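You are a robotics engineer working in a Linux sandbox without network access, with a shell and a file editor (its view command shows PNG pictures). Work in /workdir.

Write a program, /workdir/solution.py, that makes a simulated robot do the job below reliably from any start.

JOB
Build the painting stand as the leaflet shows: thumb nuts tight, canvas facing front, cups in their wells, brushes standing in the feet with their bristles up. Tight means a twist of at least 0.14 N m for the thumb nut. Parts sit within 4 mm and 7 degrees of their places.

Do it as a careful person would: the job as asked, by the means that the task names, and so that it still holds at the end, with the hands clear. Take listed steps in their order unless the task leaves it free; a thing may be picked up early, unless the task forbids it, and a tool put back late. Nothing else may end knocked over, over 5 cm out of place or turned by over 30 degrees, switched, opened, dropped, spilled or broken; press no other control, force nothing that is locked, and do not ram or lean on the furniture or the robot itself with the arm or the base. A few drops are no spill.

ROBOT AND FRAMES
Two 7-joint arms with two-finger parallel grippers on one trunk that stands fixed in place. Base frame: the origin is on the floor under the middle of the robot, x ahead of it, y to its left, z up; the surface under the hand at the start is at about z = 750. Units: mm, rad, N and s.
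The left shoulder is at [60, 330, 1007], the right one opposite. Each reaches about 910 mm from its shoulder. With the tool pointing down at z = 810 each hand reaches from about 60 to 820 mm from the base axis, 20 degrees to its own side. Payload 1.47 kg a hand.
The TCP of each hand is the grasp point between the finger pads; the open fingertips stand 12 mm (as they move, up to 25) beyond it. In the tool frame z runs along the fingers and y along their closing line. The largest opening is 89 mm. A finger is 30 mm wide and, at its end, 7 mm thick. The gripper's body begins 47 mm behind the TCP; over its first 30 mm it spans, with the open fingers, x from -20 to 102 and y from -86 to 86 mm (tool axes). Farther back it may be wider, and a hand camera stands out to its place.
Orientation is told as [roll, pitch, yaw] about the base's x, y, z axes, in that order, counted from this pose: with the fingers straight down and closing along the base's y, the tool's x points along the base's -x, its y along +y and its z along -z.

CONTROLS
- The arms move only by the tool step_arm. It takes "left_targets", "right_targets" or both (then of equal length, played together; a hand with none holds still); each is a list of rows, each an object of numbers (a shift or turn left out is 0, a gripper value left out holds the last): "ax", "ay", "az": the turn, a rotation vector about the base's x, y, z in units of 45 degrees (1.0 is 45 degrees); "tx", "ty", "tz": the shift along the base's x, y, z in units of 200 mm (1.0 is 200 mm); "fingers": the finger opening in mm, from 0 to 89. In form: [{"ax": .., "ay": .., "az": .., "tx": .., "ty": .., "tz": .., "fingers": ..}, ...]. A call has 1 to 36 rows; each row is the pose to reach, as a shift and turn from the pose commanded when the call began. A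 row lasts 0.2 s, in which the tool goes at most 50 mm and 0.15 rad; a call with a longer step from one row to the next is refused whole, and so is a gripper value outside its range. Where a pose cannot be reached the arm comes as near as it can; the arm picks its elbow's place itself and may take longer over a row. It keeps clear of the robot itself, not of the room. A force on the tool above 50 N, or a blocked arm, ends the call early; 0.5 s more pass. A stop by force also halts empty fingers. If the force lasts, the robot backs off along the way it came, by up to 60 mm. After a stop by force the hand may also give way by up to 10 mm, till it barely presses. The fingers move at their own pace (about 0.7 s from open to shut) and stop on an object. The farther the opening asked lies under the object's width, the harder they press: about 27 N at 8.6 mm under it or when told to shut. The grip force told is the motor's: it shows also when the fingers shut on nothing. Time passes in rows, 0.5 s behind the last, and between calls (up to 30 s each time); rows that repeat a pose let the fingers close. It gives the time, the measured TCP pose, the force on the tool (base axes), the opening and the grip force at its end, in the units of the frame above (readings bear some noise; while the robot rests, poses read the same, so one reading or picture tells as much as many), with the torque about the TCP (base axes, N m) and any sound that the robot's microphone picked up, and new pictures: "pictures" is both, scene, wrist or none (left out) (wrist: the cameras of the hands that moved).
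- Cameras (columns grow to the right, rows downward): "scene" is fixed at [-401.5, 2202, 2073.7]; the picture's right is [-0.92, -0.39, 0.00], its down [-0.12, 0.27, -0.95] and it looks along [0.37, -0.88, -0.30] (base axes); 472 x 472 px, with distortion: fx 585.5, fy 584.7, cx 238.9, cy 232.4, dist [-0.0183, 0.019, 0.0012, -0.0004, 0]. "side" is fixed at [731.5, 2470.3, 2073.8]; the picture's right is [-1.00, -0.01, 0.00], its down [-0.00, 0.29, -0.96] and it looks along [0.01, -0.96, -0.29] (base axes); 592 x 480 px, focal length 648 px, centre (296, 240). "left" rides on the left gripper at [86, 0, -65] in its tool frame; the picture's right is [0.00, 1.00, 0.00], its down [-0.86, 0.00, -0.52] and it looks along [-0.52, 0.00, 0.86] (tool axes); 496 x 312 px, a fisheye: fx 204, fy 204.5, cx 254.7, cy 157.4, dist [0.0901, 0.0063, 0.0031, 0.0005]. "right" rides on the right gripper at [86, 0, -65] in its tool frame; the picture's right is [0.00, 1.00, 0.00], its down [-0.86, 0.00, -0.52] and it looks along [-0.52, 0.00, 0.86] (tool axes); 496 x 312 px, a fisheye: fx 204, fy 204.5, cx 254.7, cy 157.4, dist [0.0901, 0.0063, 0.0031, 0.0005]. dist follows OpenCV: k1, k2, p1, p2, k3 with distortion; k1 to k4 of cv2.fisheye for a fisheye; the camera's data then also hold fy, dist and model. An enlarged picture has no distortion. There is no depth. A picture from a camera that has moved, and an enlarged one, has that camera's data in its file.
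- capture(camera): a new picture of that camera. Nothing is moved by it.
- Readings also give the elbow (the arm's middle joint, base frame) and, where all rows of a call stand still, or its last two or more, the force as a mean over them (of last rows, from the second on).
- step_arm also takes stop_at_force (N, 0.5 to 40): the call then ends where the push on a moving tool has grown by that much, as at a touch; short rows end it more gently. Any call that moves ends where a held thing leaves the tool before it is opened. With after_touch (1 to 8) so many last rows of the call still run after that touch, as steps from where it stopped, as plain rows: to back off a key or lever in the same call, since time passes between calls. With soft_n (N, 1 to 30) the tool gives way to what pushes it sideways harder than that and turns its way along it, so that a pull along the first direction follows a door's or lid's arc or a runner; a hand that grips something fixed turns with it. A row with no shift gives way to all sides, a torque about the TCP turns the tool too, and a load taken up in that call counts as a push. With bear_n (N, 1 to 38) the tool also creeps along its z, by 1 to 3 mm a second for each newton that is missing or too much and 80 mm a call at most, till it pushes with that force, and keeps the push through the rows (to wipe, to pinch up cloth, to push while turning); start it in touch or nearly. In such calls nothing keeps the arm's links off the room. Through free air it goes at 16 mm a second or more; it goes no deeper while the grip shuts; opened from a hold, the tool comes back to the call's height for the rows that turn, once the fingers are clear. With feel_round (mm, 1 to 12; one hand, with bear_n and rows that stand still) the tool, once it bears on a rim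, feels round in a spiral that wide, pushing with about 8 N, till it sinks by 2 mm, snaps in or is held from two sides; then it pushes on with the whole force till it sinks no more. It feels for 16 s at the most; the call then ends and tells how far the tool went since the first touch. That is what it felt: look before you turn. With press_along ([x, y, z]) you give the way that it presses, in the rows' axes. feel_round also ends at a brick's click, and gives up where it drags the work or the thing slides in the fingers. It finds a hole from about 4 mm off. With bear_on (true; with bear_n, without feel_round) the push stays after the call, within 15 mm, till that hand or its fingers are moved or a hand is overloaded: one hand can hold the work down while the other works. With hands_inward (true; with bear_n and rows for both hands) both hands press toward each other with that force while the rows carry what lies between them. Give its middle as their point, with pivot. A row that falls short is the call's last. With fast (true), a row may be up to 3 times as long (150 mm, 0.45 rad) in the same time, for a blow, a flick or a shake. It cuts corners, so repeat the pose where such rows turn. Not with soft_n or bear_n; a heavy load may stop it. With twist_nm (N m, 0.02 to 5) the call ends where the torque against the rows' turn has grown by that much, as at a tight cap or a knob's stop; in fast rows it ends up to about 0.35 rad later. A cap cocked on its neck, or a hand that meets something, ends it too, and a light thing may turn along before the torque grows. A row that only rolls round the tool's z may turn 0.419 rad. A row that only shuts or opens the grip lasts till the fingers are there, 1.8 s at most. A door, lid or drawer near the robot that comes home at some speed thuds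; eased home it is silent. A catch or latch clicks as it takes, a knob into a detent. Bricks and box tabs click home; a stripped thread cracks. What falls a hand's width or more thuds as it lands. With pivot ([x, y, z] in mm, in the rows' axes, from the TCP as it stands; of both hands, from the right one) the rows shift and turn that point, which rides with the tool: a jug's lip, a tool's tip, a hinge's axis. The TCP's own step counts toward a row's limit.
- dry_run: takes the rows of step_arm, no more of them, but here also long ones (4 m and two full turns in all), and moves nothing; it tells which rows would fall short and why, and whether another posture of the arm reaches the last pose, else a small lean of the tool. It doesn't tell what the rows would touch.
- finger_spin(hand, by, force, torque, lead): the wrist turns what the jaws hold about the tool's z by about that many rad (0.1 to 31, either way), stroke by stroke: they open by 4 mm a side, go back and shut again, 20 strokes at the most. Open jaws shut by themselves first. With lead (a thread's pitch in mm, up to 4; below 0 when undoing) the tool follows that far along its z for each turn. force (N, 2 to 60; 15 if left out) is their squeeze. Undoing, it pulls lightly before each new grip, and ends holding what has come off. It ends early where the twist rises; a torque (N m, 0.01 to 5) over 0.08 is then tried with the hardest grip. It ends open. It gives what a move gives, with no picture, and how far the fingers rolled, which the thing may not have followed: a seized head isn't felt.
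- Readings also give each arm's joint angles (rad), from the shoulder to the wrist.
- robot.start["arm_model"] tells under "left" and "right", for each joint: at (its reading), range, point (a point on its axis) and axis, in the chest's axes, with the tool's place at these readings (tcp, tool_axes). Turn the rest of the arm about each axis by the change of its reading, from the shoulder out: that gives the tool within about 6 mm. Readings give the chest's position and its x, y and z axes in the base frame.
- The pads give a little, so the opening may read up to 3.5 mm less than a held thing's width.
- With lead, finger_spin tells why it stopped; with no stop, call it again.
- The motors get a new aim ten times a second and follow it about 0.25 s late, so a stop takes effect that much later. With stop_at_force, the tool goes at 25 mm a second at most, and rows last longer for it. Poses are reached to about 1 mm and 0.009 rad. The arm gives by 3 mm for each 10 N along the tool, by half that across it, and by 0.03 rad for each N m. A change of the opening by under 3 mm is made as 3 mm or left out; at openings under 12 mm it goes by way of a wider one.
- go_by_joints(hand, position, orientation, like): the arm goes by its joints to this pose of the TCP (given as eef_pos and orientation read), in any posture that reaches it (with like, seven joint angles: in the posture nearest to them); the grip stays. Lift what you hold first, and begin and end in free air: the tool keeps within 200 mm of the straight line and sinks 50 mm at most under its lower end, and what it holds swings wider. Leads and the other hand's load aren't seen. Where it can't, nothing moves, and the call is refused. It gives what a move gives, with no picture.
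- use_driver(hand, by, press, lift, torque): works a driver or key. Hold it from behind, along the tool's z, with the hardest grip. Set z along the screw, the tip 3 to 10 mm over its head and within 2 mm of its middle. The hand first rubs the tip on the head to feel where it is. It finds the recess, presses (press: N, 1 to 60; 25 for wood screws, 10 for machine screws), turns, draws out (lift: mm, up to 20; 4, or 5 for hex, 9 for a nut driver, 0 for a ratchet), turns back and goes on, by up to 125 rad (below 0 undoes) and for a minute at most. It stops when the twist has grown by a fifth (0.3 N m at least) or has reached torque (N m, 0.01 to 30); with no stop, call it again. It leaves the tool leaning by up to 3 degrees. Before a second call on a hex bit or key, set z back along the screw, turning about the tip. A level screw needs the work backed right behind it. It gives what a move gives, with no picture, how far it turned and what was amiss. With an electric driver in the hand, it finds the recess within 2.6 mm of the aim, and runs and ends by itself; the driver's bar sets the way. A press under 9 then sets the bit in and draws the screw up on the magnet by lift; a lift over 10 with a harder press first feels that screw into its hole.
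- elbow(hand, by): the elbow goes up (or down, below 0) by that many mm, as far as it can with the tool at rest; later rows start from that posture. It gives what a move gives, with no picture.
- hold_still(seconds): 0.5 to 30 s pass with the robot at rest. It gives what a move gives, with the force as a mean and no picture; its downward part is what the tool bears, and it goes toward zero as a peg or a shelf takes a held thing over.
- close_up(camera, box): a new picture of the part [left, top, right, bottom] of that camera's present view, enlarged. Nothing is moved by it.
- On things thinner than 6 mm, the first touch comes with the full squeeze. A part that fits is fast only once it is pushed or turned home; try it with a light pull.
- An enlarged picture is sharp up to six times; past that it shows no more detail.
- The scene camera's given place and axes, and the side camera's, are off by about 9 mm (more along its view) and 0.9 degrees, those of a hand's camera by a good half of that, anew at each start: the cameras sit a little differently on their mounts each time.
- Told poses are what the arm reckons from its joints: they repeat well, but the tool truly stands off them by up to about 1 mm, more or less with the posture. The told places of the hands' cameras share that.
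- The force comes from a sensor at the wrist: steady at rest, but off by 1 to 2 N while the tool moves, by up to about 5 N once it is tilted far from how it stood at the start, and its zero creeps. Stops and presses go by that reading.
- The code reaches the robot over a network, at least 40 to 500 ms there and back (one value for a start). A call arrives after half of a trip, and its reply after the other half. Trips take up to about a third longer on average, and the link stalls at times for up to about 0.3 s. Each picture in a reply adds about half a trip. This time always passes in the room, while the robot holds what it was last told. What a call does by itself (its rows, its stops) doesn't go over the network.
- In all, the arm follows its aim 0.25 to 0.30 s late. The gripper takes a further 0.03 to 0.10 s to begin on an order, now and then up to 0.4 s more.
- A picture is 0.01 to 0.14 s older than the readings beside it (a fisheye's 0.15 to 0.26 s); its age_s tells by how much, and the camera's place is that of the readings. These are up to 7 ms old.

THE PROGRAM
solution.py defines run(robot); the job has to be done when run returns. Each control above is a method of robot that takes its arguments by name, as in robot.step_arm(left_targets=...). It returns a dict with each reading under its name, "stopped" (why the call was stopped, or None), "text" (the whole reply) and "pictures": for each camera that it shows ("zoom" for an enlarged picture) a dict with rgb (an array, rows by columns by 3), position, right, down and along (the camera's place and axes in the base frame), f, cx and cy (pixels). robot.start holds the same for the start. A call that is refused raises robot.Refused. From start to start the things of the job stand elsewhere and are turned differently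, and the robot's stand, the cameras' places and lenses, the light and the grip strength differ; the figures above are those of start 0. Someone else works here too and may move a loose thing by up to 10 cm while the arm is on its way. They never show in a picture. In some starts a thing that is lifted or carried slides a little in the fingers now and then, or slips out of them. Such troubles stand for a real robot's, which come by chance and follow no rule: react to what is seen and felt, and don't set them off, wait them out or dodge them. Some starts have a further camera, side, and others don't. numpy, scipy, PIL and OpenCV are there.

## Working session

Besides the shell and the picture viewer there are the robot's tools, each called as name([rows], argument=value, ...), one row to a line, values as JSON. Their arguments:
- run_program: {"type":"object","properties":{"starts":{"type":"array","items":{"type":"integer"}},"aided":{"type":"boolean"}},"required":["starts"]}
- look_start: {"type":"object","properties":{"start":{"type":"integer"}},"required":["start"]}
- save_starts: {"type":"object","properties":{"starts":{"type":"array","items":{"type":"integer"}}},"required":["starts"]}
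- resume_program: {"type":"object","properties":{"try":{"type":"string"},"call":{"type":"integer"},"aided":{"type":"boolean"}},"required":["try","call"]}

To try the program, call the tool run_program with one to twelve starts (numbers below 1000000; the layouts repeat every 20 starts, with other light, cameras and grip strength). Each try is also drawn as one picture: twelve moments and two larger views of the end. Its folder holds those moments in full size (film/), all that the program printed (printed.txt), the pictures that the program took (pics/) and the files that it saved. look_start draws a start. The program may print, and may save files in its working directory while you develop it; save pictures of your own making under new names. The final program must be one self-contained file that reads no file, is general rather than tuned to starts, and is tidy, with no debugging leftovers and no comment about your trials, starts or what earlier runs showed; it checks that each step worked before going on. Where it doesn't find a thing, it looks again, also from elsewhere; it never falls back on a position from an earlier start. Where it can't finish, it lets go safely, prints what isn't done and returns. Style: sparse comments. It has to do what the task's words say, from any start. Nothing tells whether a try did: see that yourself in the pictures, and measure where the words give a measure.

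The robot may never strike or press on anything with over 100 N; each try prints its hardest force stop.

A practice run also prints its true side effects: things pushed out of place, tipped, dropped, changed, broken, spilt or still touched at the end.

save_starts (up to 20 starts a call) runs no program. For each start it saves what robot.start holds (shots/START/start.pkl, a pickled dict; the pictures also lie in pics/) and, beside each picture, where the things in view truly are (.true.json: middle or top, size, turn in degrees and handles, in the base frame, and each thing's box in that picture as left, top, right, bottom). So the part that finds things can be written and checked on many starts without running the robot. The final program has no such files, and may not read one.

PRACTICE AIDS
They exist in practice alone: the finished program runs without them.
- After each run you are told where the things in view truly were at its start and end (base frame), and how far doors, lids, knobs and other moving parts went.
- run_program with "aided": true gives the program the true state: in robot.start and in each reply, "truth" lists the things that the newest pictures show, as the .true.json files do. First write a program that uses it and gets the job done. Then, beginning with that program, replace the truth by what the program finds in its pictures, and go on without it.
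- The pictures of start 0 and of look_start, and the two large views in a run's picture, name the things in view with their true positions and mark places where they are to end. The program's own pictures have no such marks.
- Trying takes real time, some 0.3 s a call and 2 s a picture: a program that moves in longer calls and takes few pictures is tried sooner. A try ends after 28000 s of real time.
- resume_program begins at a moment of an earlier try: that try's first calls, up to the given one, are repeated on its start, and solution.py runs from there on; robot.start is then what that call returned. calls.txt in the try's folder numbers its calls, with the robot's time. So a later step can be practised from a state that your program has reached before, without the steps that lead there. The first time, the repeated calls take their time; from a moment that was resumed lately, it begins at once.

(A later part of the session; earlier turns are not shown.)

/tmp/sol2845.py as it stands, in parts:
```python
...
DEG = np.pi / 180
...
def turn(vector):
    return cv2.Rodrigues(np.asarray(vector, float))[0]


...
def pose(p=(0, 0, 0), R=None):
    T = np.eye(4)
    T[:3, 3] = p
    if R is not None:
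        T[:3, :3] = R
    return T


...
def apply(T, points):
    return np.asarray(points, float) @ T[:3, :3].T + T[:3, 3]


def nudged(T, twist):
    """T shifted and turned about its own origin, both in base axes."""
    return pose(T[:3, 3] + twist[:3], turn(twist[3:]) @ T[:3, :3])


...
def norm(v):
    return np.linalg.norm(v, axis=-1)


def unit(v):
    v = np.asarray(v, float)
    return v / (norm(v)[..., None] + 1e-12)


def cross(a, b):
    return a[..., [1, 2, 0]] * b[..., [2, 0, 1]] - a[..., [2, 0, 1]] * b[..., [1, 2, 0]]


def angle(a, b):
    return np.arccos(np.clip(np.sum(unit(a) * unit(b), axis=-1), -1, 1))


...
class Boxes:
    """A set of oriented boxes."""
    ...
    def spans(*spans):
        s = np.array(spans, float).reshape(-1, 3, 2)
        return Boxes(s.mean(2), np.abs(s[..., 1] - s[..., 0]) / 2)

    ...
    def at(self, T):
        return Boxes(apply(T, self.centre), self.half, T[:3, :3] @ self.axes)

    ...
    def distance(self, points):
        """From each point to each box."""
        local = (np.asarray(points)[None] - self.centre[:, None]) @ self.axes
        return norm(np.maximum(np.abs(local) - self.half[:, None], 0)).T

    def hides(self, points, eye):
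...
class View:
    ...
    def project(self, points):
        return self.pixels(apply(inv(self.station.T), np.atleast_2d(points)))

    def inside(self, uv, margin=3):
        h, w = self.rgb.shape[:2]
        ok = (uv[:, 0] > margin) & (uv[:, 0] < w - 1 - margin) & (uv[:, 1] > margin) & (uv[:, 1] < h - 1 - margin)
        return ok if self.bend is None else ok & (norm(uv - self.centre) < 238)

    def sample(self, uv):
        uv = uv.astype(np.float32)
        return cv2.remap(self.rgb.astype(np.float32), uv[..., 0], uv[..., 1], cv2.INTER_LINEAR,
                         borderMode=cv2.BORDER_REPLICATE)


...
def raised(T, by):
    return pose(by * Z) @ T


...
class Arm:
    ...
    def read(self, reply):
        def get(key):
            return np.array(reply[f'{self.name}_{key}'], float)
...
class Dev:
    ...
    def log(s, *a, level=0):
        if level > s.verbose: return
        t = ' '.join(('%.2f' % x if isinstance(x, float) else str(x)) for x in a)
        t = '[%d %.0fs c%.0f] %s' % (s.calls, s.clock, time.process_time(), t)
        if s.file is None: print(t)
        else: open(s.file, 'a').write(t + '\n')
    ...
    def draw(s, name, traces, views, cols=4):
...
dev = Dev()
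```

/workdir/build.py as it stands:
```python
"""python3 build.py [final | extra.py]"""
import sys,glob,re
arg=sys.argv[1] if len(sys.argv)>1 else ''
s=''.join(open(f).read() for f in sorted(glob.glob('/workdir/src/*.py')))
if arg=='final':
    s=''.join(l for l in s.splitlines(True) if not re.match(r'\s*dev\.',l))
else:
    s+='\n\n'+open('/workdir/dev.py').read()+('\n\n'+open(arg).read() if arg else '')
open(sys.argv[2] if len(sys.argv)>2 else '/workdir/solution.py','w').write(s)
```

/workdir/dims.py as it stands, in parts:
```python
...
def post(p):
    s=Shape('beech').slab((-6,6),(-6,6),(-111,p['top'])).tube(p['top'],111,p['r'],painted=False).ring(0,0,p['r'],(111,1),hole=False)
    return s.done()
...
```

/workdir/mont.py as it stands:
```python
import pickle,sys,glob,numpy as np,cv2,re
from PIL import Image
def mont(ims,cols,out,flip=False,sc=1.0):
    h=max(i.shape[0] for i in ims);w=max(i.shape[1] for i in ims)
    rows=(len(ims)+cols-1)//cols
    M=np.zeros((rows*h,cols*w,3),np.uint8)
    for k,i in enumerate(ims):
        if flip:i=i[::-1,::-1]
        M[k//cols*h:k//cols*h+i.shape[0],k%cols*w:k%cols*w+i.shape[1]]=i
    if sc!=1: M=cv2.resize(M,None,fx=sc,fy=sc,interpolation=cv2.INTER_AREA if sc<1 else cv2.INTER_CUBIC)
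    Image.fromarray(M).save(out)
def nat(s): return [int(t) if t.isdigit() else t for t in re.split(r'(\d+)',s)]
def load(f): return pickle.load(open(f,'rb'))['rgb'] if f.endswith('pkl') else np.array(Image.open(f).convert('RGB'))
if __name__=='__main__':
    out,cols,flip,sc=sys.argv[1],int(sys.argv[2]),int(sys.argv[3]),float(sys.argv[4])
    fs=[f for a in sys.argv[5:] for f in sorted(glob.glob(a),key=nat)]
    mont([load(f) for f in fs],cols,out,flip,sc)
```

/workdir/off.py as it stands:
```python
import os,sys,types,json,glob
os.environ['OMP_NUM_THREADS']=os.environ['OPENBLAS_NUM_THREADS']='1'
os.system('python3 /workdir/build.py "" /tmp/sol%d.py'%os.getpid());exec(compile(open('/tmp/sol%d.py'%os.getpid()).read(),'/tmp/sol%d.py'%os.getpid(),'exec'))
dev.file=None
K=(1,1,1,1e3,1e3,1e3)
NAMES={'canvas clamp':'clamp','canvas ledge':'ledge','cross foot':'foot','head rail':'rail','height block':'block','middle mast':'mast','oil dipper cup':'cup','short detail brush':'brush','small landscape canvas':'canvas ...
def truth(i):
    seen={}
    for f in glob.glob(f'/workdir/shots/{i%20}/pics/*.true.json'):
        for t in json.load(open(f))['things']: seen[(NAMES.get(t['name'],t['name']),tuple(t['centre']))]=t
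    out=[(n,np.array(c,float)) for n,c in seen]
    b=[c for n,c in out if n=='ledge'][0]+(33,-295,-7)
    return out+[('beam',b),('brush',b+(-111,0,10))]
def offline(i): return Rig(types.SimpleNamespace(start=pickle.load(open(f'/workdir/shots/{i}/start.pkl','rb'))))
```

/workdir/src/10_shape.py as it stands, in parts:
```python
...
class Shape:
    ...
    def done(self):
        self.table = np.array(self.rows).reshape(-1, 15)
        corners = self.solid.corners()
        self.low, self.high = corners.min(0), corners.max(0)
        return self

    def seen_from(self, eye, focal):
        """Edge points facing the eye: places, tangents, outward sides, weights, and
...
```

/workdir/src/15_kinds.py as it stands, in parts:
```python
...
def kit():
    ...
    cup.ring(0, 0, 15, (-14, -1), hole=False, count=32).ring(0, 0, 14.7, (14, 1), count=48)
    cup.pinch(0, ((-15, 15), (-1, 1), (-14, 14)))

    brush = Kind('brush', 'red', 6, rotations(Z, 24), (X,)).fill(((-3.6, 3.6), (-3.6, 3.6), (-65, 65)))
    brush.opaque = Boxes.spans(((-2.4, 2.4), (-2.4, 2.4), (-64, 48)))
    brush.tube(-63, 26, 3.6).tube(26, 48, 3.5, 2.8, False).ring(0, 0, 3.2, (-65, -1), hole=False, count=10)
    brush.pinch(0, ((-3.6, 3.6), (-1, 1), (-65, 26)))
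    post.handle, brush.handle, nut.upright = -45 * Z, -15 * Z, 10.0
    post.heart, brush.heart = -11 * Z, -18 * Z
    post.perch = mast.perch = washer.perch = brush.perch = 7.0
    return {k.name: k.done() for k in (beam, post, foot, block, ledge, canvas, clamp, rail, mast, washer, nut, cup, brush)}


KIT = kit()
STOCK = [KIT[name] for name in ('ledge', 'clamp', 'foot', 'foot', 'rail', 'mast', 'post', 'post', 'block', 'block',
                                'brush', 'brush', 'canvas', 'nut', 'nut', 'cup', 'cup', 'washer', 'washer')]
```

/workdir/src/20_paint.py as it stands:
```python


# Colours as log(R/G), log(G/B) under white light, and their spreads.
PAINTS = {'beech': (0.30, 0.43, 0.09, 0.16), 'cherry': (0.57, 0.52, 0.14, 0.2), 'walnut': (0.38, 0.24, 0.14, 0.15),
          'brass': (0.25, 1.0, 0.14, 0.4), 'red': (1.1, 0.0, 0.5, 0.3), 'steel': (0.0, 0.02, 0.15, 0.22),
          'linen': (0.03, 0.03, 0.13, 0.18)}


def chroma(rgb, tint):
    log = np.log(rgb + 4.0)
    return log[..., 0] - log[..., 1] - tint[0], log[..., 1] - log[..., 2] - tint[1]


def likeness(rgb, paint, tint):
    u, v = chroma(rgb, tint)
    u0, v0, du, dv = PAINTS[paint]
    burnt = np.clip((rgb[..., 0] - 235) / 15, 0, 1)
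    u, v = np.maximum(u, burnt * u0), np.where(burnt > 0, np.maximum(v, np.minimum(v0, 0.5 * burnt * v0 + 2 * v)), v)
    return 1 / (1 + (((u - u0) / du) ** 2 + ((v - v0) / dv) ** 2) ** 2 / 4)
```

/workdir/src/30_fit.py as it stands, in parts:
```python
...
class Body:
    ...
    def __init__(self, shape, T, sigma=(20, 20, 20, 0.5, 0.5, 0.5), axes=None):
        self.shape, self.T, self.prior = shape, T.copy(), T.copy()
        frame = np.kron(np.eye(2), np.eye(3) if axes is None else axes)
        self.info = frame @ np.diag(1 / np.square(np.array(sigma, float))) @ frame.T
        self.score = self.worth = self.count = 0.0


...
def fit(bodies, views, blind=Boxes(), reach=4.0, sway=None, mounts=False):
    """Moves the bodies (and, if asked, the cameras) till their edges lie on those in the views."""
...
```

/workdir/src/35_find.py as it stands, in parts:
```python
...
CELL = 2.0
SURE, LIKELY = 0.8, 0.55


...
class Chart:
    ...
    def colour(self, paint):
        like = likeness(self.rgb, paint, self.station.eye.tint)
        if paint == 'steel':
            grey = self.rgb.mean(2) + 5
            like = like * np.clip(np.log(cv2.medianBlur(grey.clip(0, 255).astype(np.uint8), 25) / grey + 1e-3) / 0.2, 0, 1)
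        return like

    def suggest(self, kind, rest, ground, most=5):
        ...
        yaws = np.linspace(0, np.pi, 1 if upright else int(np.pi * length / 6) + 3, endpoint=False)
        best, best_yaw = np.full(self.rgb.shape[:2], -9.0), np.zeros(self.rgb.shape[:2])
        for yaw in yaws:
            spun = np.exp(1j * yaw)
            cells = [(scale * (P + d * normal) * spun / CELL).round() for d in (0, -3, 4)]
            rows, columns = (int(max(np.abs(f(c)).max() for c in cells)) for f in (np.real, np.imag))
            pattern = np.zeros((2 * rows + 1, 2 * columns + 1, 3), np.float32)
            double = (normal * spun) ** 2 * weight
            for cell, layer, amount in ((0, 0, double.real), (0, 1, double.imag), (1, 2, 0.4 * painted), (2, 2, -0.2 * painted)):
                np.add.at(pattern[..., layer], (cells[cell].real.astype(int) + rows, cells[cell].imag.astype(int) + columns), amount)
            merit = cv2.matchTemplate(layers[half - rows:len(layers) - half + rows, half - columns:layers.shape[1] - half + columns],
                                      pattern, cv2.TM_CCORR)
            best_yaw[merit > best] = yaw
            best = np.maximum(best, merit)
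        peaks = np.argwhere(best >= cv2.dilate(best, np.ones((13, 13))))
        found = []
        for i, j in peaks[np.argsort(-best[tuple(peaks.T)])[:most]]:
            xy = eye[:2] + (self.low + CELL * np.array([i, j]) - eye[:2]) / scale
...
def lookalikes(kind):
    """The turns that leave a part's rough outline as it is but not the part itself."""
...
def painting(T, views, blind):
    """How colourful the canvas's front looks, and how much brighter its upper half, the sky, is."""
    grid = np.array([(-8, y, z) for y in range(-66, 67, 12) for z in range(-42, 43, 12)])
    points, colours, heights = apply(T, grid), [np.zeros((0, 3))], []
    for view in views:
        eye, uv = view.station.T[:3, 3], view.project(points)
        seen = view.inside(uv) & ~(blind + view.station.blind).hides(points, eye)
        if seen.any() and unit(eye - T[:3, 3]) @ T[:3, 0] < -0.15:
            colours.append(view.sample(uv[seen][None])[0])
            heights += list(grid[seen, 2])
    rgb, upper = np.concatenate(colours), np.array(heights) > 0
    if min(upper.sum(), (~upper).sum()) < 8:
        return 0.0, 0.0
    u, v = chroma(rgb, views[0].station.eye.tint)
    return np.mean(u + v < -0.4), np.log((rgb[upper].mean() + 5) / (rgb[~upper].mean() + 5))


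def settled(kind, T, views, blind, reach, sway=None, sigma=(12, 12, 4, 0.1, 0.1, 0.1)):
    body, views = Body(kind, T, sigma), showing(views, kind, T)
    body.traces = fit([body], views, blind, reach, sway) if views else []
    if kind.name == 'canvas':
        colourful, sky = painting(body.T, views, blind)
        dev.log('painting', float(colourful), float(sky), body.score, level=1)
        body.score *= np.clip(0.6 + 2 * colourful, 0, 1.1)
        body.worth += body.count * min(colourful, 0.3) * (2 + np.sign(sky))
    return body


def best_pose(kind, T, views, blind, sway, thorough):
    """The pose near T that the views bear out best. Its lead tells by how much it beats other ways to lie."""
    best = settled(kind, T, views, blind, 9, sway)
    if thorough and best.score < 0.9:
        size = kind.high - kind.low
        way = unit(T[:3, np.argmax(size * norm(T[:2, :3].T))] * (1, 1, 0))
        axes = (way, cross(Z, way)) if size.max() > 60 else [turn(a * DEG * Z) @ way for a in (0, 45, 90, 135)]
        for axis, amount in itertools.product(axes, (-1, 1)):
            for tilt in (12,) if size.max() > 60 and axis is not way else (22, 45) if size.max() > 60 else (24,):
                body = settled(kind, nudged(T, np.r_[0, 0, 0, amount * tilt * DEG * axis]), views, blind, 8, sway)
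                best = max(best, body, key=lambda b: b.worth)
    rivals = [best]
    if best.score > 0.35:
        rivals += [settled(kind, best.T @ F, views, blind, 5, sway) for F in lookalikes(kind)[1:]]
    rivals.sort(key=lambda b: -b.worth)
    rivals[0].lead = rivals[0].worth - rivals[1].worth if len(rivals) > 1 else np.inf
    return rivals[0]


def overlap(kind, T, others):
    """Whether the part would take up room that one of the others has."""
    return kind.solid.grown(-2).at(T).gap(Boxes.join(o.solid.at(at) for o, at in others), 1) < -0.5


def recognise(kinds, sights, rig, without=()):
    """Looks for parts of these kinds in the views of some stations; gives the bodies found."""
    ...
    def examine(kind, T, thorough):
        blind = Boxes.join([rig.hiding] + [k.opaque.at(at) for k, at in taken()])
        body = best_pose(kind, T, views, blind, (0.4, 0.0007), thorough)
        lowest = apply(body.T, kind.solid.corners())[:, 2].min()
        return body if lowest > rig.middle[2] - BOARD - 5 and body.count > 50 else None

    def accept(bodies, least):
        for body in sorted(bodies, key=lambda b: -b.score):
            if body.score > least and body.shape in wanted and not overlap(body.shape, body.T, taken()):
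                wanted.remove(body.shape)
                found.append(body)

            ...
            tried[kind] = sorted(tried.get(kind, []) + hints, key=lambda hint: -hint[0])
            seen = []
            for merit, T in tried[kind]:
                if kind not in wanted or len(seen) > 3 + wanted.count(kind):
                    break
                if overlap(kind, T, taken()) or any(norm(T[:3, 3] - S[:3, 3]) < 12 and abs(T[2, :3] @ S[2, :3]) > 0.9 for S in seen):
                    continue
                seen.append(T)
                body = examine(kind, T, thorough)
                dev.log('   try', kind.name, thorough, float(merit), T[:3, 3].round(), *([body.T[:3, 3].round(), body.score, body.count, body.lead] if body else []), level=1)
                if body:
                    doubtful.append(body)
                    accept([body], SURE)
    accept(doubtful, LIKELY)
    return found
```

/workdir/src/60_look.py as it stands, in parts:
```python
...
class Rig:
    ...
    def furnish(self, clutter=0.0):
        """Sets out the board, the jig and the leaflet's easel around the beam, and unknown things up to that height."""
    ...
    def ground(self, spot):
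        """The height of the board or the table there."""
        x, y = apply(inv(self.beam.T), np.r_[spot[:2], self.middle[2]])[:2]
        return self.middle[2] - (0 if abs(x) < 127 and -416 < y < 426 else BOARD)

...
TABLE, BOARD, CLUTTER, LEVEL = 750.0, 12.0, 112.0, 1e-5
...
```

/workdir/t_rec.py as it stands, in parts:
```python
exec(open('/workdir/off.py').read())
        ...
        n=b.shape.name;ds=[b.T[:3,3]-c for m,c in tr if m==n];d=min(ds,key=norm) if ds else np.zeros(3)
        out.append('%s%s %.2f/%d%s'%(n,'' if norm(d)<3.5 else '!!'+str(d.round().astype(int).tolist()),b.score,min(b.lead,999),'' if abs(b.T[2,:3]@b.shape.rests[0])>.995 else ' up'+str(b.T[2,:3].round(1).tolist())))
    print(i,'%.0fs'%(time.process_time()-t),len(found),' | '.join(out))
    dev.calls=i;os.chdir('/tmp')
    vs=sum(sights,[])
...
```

```bash
cd /workdir && cat > /tmp/t.py <<'EOF'
exec(open('/workdir/off.py').read())
ims=[]
for i in (0,1,2,4,5,7,9,12,13,14,18,19):
    rig,sights=dev.load(sorted(glob.glob(f'runs/013_start{i}/k*_survey.pkl'))[-1])
    T=pose(dict(truth(i))['canvas']);best=None
    g=np.array([(-8,y,z) for z in np.arange(50,-50,-1.) for y in np.arange(75,-75,-1.)]);P=apply(T,g)
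    vs=sum(sights,[]);v=max(vs,key=lambda v:v.inside(v.project(P)).sum())
    im=v.sample(v.project(P).reshape(100,150,2));ims.append(im.astype(np.uint8))
    u,w=chroma(im[8:-12,8:-8],v.station.eye.tint)
    print(i,np.percentile(u+w,(5,25,50,75,95)),np.percentile(w,(5,25,50,75,95)))
from mont import mont
mont(ims,6,'v/a.png',sc=1.5)
EOF
python3 /tmp/t.py
```

```text
0 [-0.32 -0.17 -0.05  0.29  0.6 ] [-0.35 -0.18 -0.13  0.05  0.27]
1 [-0.35 -0.16 -0.04  0.29  0.59] [-0.37 -0.19 -0.13  0.05  0.27]
2 [-0.3  -0.19 -0.07  0.28  0.6 ] [-0.33 -0.2  -0.15  0.04  0.27]
4 [-0.44 -0.23 -0.11  0.26  0.56] [-0.4  -0.2  -0.15  0.04  0.26]
5 [-0.28 -0.19 -0.06  0.28  0.57] [-0.28 -0.17 -0.11  0.07  0.28]
7 [-0.4  -0.17 -0.05  0.26  0.57] [-0.38 -0.19 -0.13  0.02  0.25]
9 [-0.24 -0.18 -0.06  0.29  0.59] [-0.28 -0.19 -0.14  0.06  0.27]
12 [-0.28 -0.14 -0.02  0.32  0.62] [-0.32 -0.16 -0.1   0.07  0.29]
13 [-0.32 -0.18 -0.06  0.28  0.59] [-0.34 -0.19 -0.13  0.04  0.27]
14 [-0.34 -0.18 -0.06  0.27  0.58] [-0.36 -0.19 -0.14  0.04  0.26]
18 [-0.35 -0.16 -0.03  0.29  0.58] [-0.34 -0.16 -0.11  0.07  0.27]
19 [-0.3  -0.16 -0.05  0.29  0.59] [-0.33 -0.18 -0.13  0.05  0.27]
```

View /workdir/v/a.png

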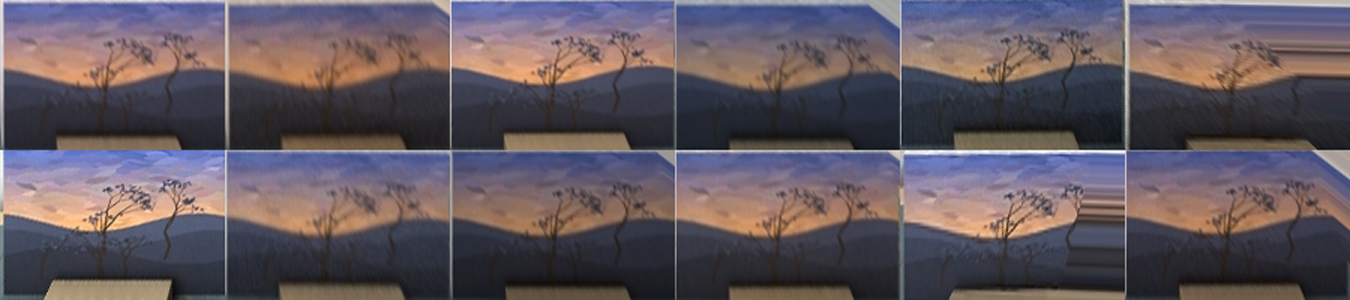

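```bash
cd /workdir && python3 - <<'EOF'
p='/workdir/src/35_find.py';s=open(p).read()
s=s.replace('''    u, v = chroma(rgb, views[0].station.eye.tint)
    return np.mean(u + v < -0.4), np.log((rgb[upper].mean() + 5) / (rgb[~upper].mean() + 5))''','''    blue = chroma(rgb, views[0].station.eye.tint)[1] < -0.13
    return blue.mean(), np.log((rgb[upper].mean() + 5) / (rgb[~upper].mean() + 5))''')
s=s.replace('How colourful the canvas\'s front looks, and','How much of the canvas\'s front is blue, and').replace("colourful","blue")
s=s.replace("        dev.log('painting', float(blue), float(sky), body.score, level=1)\n","")
s=s.replace("np.clip(0.6 + 2 * blue, 0, 1.1)","min(0.6 + 2 * blue, 1.1)")
s=s.replace("""        for body in sorted(bodies, key=lambda b: -b.score):
""","""        for body in sorted(bodies, key=lambda b: 0.15 * (abs(b.T[2, :3] @ b.shape.rests[0]) < 0.5) - b.score):
""")
s=s.replace("""                    accept([body], SURE)""","""                    accept([body], SURE + 0.1 * (abs(body.T[2, :3] @ kind.rests[0]) < 0.5 and kind.paint == 'steel'))""")
open(p,'w').write(s)
p='/workdir/src/20_paint.py';s=open(p).read()
s=s.replace("    burnt =","    if paint == 'linen':\n        v = np.maximum(v, v0)\n    burnt =")
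open(p,'w').write(s)
EOF
(python3 t_rec.py 0 1 2 4 5 7 > /tmp/a.txt & python3 t_rec.py 9 12 13 14 18 19 > /tmp/b.txt; wait); cat /tmp/a.txt /tmp/b.txt | sed 's/\/999//g; s/ 0\./ ./g; s/ | /|/g'
```

```text
0 35s 19 ledge .98/373|clamp .95/408|foot .96/89|foot .98/75|rail .93 up[0.2, -0.0, 1.0]|mast .99|post .85/16|post .89/24|block .94/29|block .92/56 up[0.0, 1.0, -0.0]|brush .98/99|brush .99/112|nut .87/30|cup .84/47|washer .86|washer .85|nut .89/60 up[-0.0, -0.4, .9]|cup .78/40|canvas .73/241
1 46s 18 ledge .98/385|clamp!![1, 0, -4] .93/243|foot .91/42|foot!![181, 575, 6] .84/0 up[0.1, -0.3, -0.9]|rail .93|mast .99|post .85/21|block .82/15|brush!![-1, -1, -4] .98/101|brush .98/129|nut .87/51|washer .81|washer .79|cup!![1, 1, -3] .74/11 up[0.1, .1, 1.0]|canvas .74/237|cup!![-16, 639, 4] .73/17 up[-0.6, -0.0, -0.8]|nut .73/12 up[-0.2, .2, 1.0]|block!![0, -1, -7] .65/5 up[-0.9, .0, .4]
2 47s 17 ledge .95/348|clamp .96/314|foot .99/72|rail .96 up[-0.3, -0.1, .9]|mast .97 up[1.0, -0.1, .0]|post!![-3, -1, 7] .88/25|post .88/36|block .98/50|brush .97/77|brush!![2, 0, -5] .96/86|washer .86|nut .77/59 up[0.0, .1, 1.0]|cup .77/37|foot .76/58|cup .75/26|nut .74/10 up[0.1, .1, 1.0]|washer .72
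4 45s 18 ledge .99/332|foot .96/75|foot .89/73|rail .98|mast .99|post .87/27|post .88/32|block!![-2, 1, -3] .97/41|brush .97/82|brush .98/104|nut .84/86|washer .81|washer .81|clamp .94/167 up[-0.3, .0, -0.9]|cup .80/44|cup .78/53 up[0.1, .1, 1.0]|nut .64/30 up[0.8, -0.0, .6]|block!![-3, -2, -12] .56/23 up[-0.2, -0.0, 1.0]
5 39s 18 ledge!![-1, -1, -4] .95/356|foot .85/84|rail .99|mast .93|post .86/27|post .84/30|block!![1, 0, -4] .98/48|block .95/85|brush .97/68 up[1.0, .1, .0]|brush .99/96|nut .90/44|nut .91/37 up[-0.1, .0, 1.0]|cup .90/51|washer .87|washer .86|clamp .98/125 up[0.2, .1, 1.0]|cup .79/40|canvas .72/248
7 38s 17 ledge .98/355|clamp .96/552|foot .99/74|foot!![122, 534, 10] .83/15 up[0.0, .3, -0.9]|rail .96 up[-0.2, -0.1, 1.0]|mast .99|post .87/20|block .96/48|block!![0, 1, -4] .95/47|brush .98/78|brush .97/89|nut .87/88|nut .82/14 up[-0.1, .1, 1.0]|washer .85|washer .86|cup .79/43 up[0.1, -0.1, 1.0]|cup .78/55
9 36s 18 ledge .97/228|clamp .98/326|foot .99/87|foot .98/76|rail .95|mast .97|post!![-1, 0, 3] .87/24|block .98/52|block .98/66|brush .97/57|brush .94/73 up[1.0, -0.1, -0.0]|nut .86/41|nut .86/56|washer .86|washer .88|cup .76/31|cup .72/36|post!![-1, -12, 2] .71/32
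12 38s 16 ledge .99/393|clamp .92/348|foot .95/68|foot .95/53|rail!![2, 0, -3] .89 up[-0.1, -0.1, 1.0]|mast .98|post .86/24|post .88/31|brush .97/100|brush .99/125|nut .81/17 up[-0.1, .2, 1.0]|nut .81/38|washer .83|washer .83|cup .78/46 up[0.1, .1, 1.0]|cup!![2, -2, -3] .77/37 up[0.2, -0.1, 1.0]
13 36s 17 ledge .98/369|clamp .97/369|foot .97/87|foot!![172, 566, 11] .84/38 up[-0.0, .3, -0.9]|rail .96|mast .99|post .83/17|block .97/97|block .90/74|brush .98/99|brush .98/109|nut .87/39|cup .80/43|cup .88/49|washer .84|washer .85|nut .55/53 up[0.9, -0.4, -0.2]
14 42s 17 ledge .98/371|clamp .96/283|foot .99/69|foot!![127, 568, 1] .81/0 up[0.1, -0.3, -1.0]|rail .90|mast .99|post .88/26|block!![0, -1, -3] .95/65|block .92/66|brush .98/103|brush .97/83|nut .86/33|washer .86|washer .85|cup .80/25 up[0.1, .1, 1.0]|cup .78/34|nut .58/17
18 42s 19 ledge .98/333|clamp .81/254 up[-0.1, -0.0, -1.0]|foot 1.00/72|foot .98/86|mast .99|post .85/20|post .89/34|block .98/49|brush .98/87|brush!![1, -1, -4] .97/78 up[1.0, -0.1, -0.0]|nut .90/68|nut .86/36|cup .81/65|washer .89|washer .88|rail!![1, -2, -3] .87 up[0.7, -0.0, .7]|cup .80/42|canvas .76/244|block!![0, -1, -10] .67/30
19 35s 18 ledge .98/340|clamp .96/425|foot .99/85|foot .92/90|rail .84|mast .99|post .83/22|post .88/44|brush .97/87 up[1.0, -0.1, -0.0]|brush .99/94|nut .91/85|cup .82/47|washer .85|washer .84|block!![0, 0, -5] .81/85 up[0.0, -0.4, .9]|nut .90/56 up[0.1, -0.4, .9]|cup .79/47|block .68/64 up[-0.3, .2, .9]
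```

```bash
cd /workdir && python3 - <<'EOF'
p='/workdir/src/35_find.py';s=open(p).read()
s=s.replace('''def settled(''','''def filling(kind, T, views, blind):
    """How well the colours inside the part's outline suit it."""
    points, like = apply(T, kind.core), [np.zeros(0)]
    for view in views:
        uv = view.project(points)
        seen = view.inside(uv) & ~(blind + view.station.blind).hides(points, view.station.T[:3, 3])
        if seen.any():
            like.append(likeness(view.sample(uv[seen][None])[0], kind.paint, view.station.eye.tint))
    like = np.concatenate(like)
    return np.minimum(3 * like, 1).mean() if len(like) else 0.0


def settled(''')
s=s.replace('''(2 + np.sign(sky))
''','''(2 + np.sign(sky))
    else:
        body.filled = filled = filling(kind, body.T, views, blind)
        body.worth -= body.count * max(0.8 - filled, 0)
        body.score -= max(0.8 - filled, 0)
''')
s=s.replace("body.count, body.lead]","body.count, body.lead, float(getattr(body, 'filled', 0))]")
open(p,'w').write(s)
p='/workdir/src/10_shape.py';s=open(p).read()
s=s.replace('''corners.max(0)
''','''corners.max(0)
        points = np.random.default_rng(0).uniform(self.low, self.high, (400, 3))
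        self.core = points[self.opaque.distance(points).min(1) == 0][:80]
''')
open(p,'w').write(s)
EOF
V=1 python3 t_rec.py 12 > /tmp/a.txt &  V=1 python3 t_rec.py 4 > /tmp/b.txt; wait; grep -h "block\|canvas F\|regis\|nut F" /tmp/a.txt /tmp/b.txt | cut -c10-120; cat /tmp/a.txt /tmp/b.txt | grep " False" | awk '$(NF-3)>0.7{printf "%s %s|",$5,$NF}'
```

```text
 registered [-1.15  0.77  0.97 -3.89 -6.28 -6.69] 0.98 396.11
 registered [ 0.58 -1.1   0.25  0.66 -2.71 -6.87] 0.90 403.62
 registered [-1.07  0.09 -0.39 -0.22 -1.09 -0.67] 0.93 418.58
 registered [-1.13  0.71 -1.07  0.67  1.01  0.15] 0.86 479.00
]    try block False 0.81 [ 354. -402.  764.]
]    try block False 0.54 [ 678. -333.  764.] [ 682. -331.  765.] 0.19 351.75 inf 0.51
]    try canvas False 0.79 [ 638. -267.  811.] [ 640. -268.  809.] 0.40 317.17 184.54 0.00
]    try canvas False 0.76 [533. 205. 811.] [531. 215. 817.] 0.37 472.19 0.37 0.00
]    try canvas False 0.73 [405.  86. 811.] [406.  88. 812.] 0.16 424.64 inf 0.00
]    try canvas False 0.71 [ 497. -307.  811.] [ 498. -305.  815.] 0.20 277.80 inf 0.00
]    try canvas False 0.70 [ 429. -568.  799.] [ 425. -572.  796.] 0.12 289.33 inf 0.00
]    try nut False 1.10 [ 416. -330.  769.] [ 416. -328.  769.] 0.81 182.93 15.90 0.99
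]    try nut False 1.05 [408. 369. 769.] [408. 369. 768.] 0.81 256.72 38.96 0.97
]    try block True 0.81 [ 354. -402.  764.]
]    try block True 0.54 [ 678. -333.  764.] [ 680. -331.  766.] 0.10 352.50 inf 0.47
 registered [ 1.1   1.06  0.23 -3.18 -2.78 -3.77] 0.98 560.74
 registered [ 0.57 -0.51 -1.83 -2.48 -3.64  0.33] 0.98 404.81
 registered [ 0.03 -0.28 -0.48 -0.38 -0.44 -1.66] 0.92 419.81
 registered [-0.05  0.41 -1.34  0.48  0.53  0.08] 0.89 453.58
]    try block False 0.84 [ 394. -497.  765.] [ 392. -501.  765.] 0.56 260.00 23.90 0.97
]    try block False 0.81 [ 344. -443.  765.] [ 343. -443.  774.] 0.97 230.50 41.40 0.97
]    try block False 0.36 [ 398. -674.  765.] [ 395. -680.  760.] 0.10 202.00 inf 0.77
]    try block False 0.35 [ 261. -622.  765.]
]    try block False 0.34 [ 461. -514.  765.]
]    try canvas False 0.81 [354.  36. 812.] [355.  37. 814.] 0.17 392.31 inf 0.00
]    try canvas False 0.79 [482. 208. 812.] [480. 205. 818.] 0.35 451.08 inf 0.00
]    try canvas False 0.78 [354.  73. 812.] [356.  74. 817.] 0.16 390.79 inf 0.00
]    try canvas False 0.74 [ 449. -311.  812.] [ 447. -317.  816.] 0.14 279.81 inf 0.00
]    try canvas False 0.73 [ 448. -358.  812.] [ 446. -355.  820.] 0.20 422.00 inf 0.00
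]    try nut False 1.11 [ 365. -380.  769.] [ 366. -379.  769.] 0.84 262.68 86.59 0.99
]    try nut False 1.06 [372. 350. 757.] [370. 351. 757.] 0.60 137.22 13.76 0.94
]    try nut False 0.46 [ 573. -464.  769.] [ 571. -464.  779.] -0.41 181.25 inf 0.22
]    try nut False 0.42 [ 502. -464.  769.] [ 501. -463.  767.] -0.46 255.32 inf 0.21
]    try nut False 0.41 [ 373. -310.  769.] [ 371. -312.  770.] -0.55 312.62 inf 0.16
]    try block True 0.84 [ 394. -497.  765.] [ 392. -501.  767.] 0.55 262.50 16.82 0.98
]    try block True 0.36 [ 398. -674.  765.] [ 395. -680.  761.] 0.12 200.75 inf 0.78
]    try block True 0.35 [ 261. -622.  765.] [ 267. -617.  773.] 0.02 224.25 inf 0.61
ledge 0.99/332 | foot 0.96/75 | foot 0.89/73 | rail 0.98/999 | mast 0.99/999 | post 0.87/27 | post 0.88/32 | bl
ledge 0.97|clamp 0.97|foot 0.99|foot 0.98|rail 0.91|mast 1.00|post 0.94|post 0.94|block 764.]|brush 0.91|brush 0.91|nut 0.99|nut 0.97|cup 1.00|cup 1.00|washer 1.00|washer 1.00|ledge 0.97|foot 0.99|foot 0.98|rail 0.96|mast 1.00|post 0.94|post 0.94|block 0.97|block 765.]|block 765.]|brush 0.91|brush 0.91|nut 0.99|cup 1.00|cup 1.00|washer 1.00|washer 1.00|
```

```bash
cd /workdir && python3 - <<'EOF'
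p='/workdir/src/35_find.py';s=open(p).read()
s=s.replace('''        like = likeness(self.rgb, paint, self.station.eye.tint)
''','''        if paint == 'linen':
            return sky_blue(self.rgb, self.station.eye.tint)
        like = likeness(self.rgb, paint, self.station.eye.tint)
''')
s=s.replace("(1, 2, 0.4 * painted), (2, 2, -0.2 * painted)):","(1, 2, 0.4 * painted),\n                                        (2, 2, (1.5 if kind.paint == 'linen' else -0.2) * painted)):")
s=s.replace('''    blue = chroma(rgb, views[0].station.eye.tint)[1] < -0.13
    return blue.mean(),''','''    return sky_blue(rgb, views[0].station.eye.tint).mean(),''')
i,j=s.index('def best_pose('),s.index('    rivals = [best]')
s=s[:i]+'''def askew(kind, T):
    """Twists to the ways in which a part seen at T might lie instead: higher, lower, or leaning on something."""
    size = kind.high - kind.low
    way = unit(T[:3, np.argmax(size * norm(T[:2, :3].T))] * (1, 1, 0))
    if size.max() > 60:
        shifts, leans = [13 * way], [22 * way, 45 * way, 13 * cross(Z, way)]
    else:
        shifts, leans = [], [26 * turn(a * DEG * Z) @ way for a in (0, 45, 90, 135)]
    return [side * twist for side in (1, -1) for twist in [np.r_[shift, 0, 0, 0] for shift in shifts + [6 * Z]]
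            + [np.r_[0, 0, 0, lean * DEG] for lean in leans]]


def best_pose(kind, T, views, blind, sway, thorough):
    """The pose near T that the views bear out best. Its lead tells by how much it beats the lookalikes."""
    best = settled(kind, T, views, blind, 9, sway)
    for twist in askew(kind, T) if thorough else ():
        if best.score < 0.9:
            best = max(best, settled(kind, nudged(T, twist), views, blind, 8, sway), key=lambda b: b.worth)
'''+s[j:]
s=s.replace('''                body = examine(kind, T, thorough)''','''                if thorough and not kind.perch:
                    T = raised(T, rig.middle[2] - BOARD / 2 - rig.ground(T[:3, 3]))
                body = examine(kind, T, thorough)''')
s=s.replace("BOARD - 5 and","BOARD - 7 and")
open(p,'w').write(s)
p='/workdir/src/20_paint.py';s=open(p).read()
s=s.replace("def likeness(",'''def sky_blue(rgb, tint):
    return np.clip((-0.07 - chroma(rgb, tint)[1]) / 0.12, 0, 1)


def likeness(''')
open(p,'w').write(s)
EOF
cat > t_all.sh <<'EOF'
(python3 t_rec.py 0 1 2 4 5 7 > /tmp/a.txt & python3 t_rec.py 9 12 13 14 18 19 > /tmp/b.txt; wait); cat /tmp/a.txt /tmp/b.txt
EOF
python3 - <<'EOF'
s=open('/workdir/t_rec.py').read()
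s=s.replace("        out.append(","        if norm(d)>3.5 or b.score<.75 or b.lead<12 or abs(b.T[2,:3]@b.shape.rests[0])<.98: out.append(").replace("len(found),' | '","len(found),'MISS',[k.name for k in set(STOCK) if STOCK.count(k)>[b.shape for b in found].count(k)],' | '")
s=s[:s.index("    dev.calls=i")]+"""    if os.environ.get('D'):
        dev.calls=i;os.chdir('/tmp');dev.draw('rec',[t for b in found for t in b.traces],[v for v in sum(sights,[]) if any(t.view is v for b in found if b.shape.name in os.environ['D'] for t in b.traces)],4);os.chdir('/workdir')
"""
open('/workdir/t_rec.py','w').write(s)
EOF
sh t_all.sh
```

```text
0 36s 19 MISS [] rail 0.93/999 up[0.2, -0.0, 1.0] | block 0.92/56 up[0.0, 1.0, -0.0] | nut 0.90/60 up[-0.1, -0.4, 0.9] | canvas 0.73/242
1 47s 18 MISS ['post'] clamp!![1, 0, -4] 0.93/243 | foot!![181, 575, 6] 0.84/0 up[0.1, -0.3, -0.9] | brush!![-1, -1, -4] 0.98/101 | block!![-1, -1, -8] 0.91/64 up[0.4, 0.0, 0.9] | cup!![1, 1, -4] 0.74/11 up[0.0, 0.1, 1.0] | canvas 0.74/237 | nut 0.73/11 up[-0.2, 0.2, 1.0] | cup!![2, 0, -3] 0.67/18 up[0.2, 0.0, 1.0]
2 48s 19 MISS [] rail 0.96/999 up[-0.3, -0.1, 0.9] | post!![-3, -1, 7] 0.88/25 | block!![0, 0, -6] 0.95/67 | brush!![2, 0, -5] 0.96/86 | nut 0.75/11 up[0.1, 0.1, 1.0] | cup 0.74/24 | washer 0.72/999 | foot 0.72/39
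4 40s 19 MISS [] block!![-2, 1, -3] 0.97/41 | clamp 0.94/167 up[-0.3, 0.0, -0.9] | canvas 0.69/244
5 41s 18 MISS ['foot'] ledge!![-1, -1, -4] 0.95/356 | block!![1, 0, -4] 0.98/48 | clamp 0.98/126 up[0.2, 0.1, 1.0]
7 42s 18 MISS ['post'] foot!![122, 534, 10] 0.83/15 up[0.0, 0.3, -0.9] | block!![0, 1, -4] 0.95/47 | canvas 0.73/241
9 32s 19 MISS [] post!![-1, 0, 3] 0.87/24 | cup 0.71/34
12 37s 18 MISS ['block'] rail!![2, 0, -3] 0.89/999 up[-0.1, -0.1, 1.0] | block!![-2, 0, -6] 0.88/39 up[-0.0, 1.0, -0.0] | cup!![2, -2, -3] 0.78/38 up[0.2, -0.1, 1.0] | canvas 0.73/240
13 39s 18 MISS ['post'] foot!![172, 566, 11] 0.84/38 up[-0.0, 0.3, -0.9] | canvas 0.72/240
14 42s 18 MISS ['post'] foot!![127, 568, 1] 0.81/0 up[0.1, -0.3, -1.0] | block!![0, -1, -3] 0.95/65 | canvas 0.69/240
18 39s 19 MISS [] brush!![1, -1, -4] 0.97/78 up[1.0, -0.1, -0.0] | rail 0.95/999 up[0.7, -0.0, 0.7]
19 40s 18 MISS ['block'] block 0.94/126 up[0.0, -0.4, 0.9] | nut 0.89/85 up[0.1, -0.4, 0.9]
```

```bash
cd /workdir && python3 - <<'EOF'
p='/workdir/src/35_find.py';s=open(p).read()
s=s.replace('''def overlap(''','''def laid_flat(kind, T, level):
    """The nearest pose in which the part rests squarely at that level."""
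    axis = np.argmax(np.abs(T[2, :3]))
    up = T[:3, axis] * np.sign(T[2, axis])
    flat = nudged(T, np.r_[0, 0, 0, unit(cross(up, Z)) * angle(up, Z)])
    return raised(flat, level - apply(flat, kind.solid.corners())[:, 2].min())


def grounded(body, views, blind, sway, ground):
    """The body lying flat on the board, the table or its props, if the views allow that."""
    kind = body.shape
    corners = apply(body.T, kind.solid.corners())
    levels = {ground((corner + body.T[:3, 3]) / 2) + perch for corner in corners for perch in (0, kind.perch)}
    flats = [settled(kind, laid_flat(kind, body.T, level), views, blind, 4, sway, FLAT)
             for level in levels if abs(level - corners[:, 2].min()) < 10]
    flat = max(flats, key=lambda b: b.worth, default=None)
    if flat is None or flat.score < body.score - 0.06:
        return body
    flat.flat, flat.lead = True, body.lead
    return flat


def overlap(''')
s=s.replace("SURE, LIKELY = 0.8, 0.55","SURE, LIKELY = 0.8, 0.55\nFLAT = (6, 6, 0.1, 1e-4, 1e-4, 0.1)")
s=s.replace('''        lowest = apply(body.T''','''        if body.score > 0.45:
            body = grounded(body, views, blind, (0.6, 0.0015), rig.ground)
        lowest = apply(body.T''')
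s=s.replace("min(0.6 + 2 * blue, 1.1)","min(0.6 + 2 * blue, 1.15)")
s=s.replace("""    body.traces = fit([body], views, blind, reach, sway) if views else []
""","""    body.traces = fit([body], views, blind + kind.props.at(T), reach, sway) if views else []
""")
open(p,'w').write(s)
p='/workdir/src/30_fit.py';s=open(p).read()
s=s.replace("        self.score = self.worth = self.count = 0.0\n","        self.score = self.worth = self.count = self.lead = 0.0\n        self.flat = False\n")
open(p,'w').write(s)
p='/workdir/src/15_kinds.py';s=open(p).read()
s=s.replace("('ledge', 'clamp', 'foot', 'foot', 'rail', 'mast', 'post', 'post', 'block', 'block',\n                                'brush', 'brush', 'canvas',","('ledge', 'clamp', 'canvas', 'mast', 'post', 'post', 'foot', 'foot', 'rail', 'block',\n                                'block', 'brush', 'brush',")
s=s.replace("    post.heart,","""    canvas.props = Boxes.spans(*[((s * 8.5, s * 15), (-41, 41), (-50, -37)) for s in both])
    post.heart,""")
open(p,'w').write(s)
s=open('/workdir/t_rec.py').read()
s=s.replace("or abs(b.T[2,:3]@b.shape.rests[0])<.98","or not b.flat").replace("abs(b.T[2,:3]@b.shape.rests[0])>.995","b.flat")
open('/workdir/t_rec.py','w').write(s)
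EOF
sh t_all.sh
```

```text
0 30s 19 MISS [] rail 0.93/999 up[0.2, -0.0, 1.0] | block 0.82/6 up[-1.0, -0.0, 0.0] | nut 0.90/56 up[-0.1, -0.4, 0.9]
1 36s 19 MISS [] block!![-1, -1, -8] 0.91/63 up[0.4, 0.0, 0.9] | nut 0.70/13 | cup 0.69/22 | cup 0.69/12
2 36s 19 MISS [] rail 0.96/999 up[-0.3, -0.1, 0.9] | brush!![3, 1, -7] 0.94/85 | nut 0.77/57 up[-0.0, 0.1, 1.0] | cup 0.73/28 | washer 0.73/999 | nut 0.70/10
4 38s 19 MISS [] clamp 0.94/167 up[-0.3, 0.0, -0.9] | cup 0.76/37 up[-0.1, 0.0, 1.0]
5 23s 19 MISS [] clamp!![2, 1, -3] 0.89/78 up[0.2, 0.0, 1.0] | cup 0.91/55 up[-0.0, -0.0, 1.0] | cup 0.80/44 up[0.0, 0.0, 1.0]
7 29s 19 MISS [] rail 0.96/999 up[-0.2, -0.1, 1.0]
9 34s 19 MISS [] post 0.73/23 | cup 0.71/34
12 32s 19 MISS [] rail!![2, 0, -3] 0.89/999 up[-0.1, -0.1, 1.0] | block 0.88/14 up[-0.0, 0.0, 1.0] | cup!![2, -1, -3] 0.78/38 up[0.2, -0.1, 1.0]
13 30s 19 MISS [] foot 0.97/0 | nut 0.91/44 up[-0.0, 0.0, 1.0]
14 30s 19 MISS [] foot 0.97/0
18 33s 19 MISS [] clamp 0.82/260 up[-0.1, -0.0, -1.0] | rail 0.95/999 up[0.7, -0.0, 0.7]
19 29s 19 MISS [] block 0.90/39 up[-0.3, 0.2, 0.9] | block 0.90/105 up[0.0, -0.4, 0.9] | nut 0.89/84 up[0.1, -0.4, 0.9]
```

```bash
cd /workdir
cat > /tmp/t.py <<'EOF'
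exec(open('/workdir/off.py').read())
rig,sights=dev.load(sorted(glob.glob('runs/013_start14/k*_survey.pkl'))[-1]);rig.furnish()
recognise([],sights,rig)
def ortho(vs,c,hx,hy,z,s=3):
    g=np.array([(c[0]+x,c[1]+y,z) for x in np.arange(hx,-hx,-1/s) for y in np.arange(hy,-hy,-1/s)]);sh=(2*hx*s,2*hy*s)
    im=np.zeros(sh+(3,),np.uint8)
    for v in vs:
        uv=v.project(g);m=v.inside(uv).reshape(sh);im[m]=v.sample(uv.reshape(sh+(2,)))[m]
    for k in range(-hy//10*10,hy,10): cv2.line(im,((hy-k)*s,0),((hy-k)*s,14 if k%50==0 else 6),(0,255,0))
    return im
a=ortho(sights[1],(602,260),60,130,769);b=ortho(sights[0],(414,-30),20,130,772)
Image.fromarray(np.r_[a,b]).save('v/a.png')
EOF
python3 /tmp/t.py
```

```text
(no output)
```

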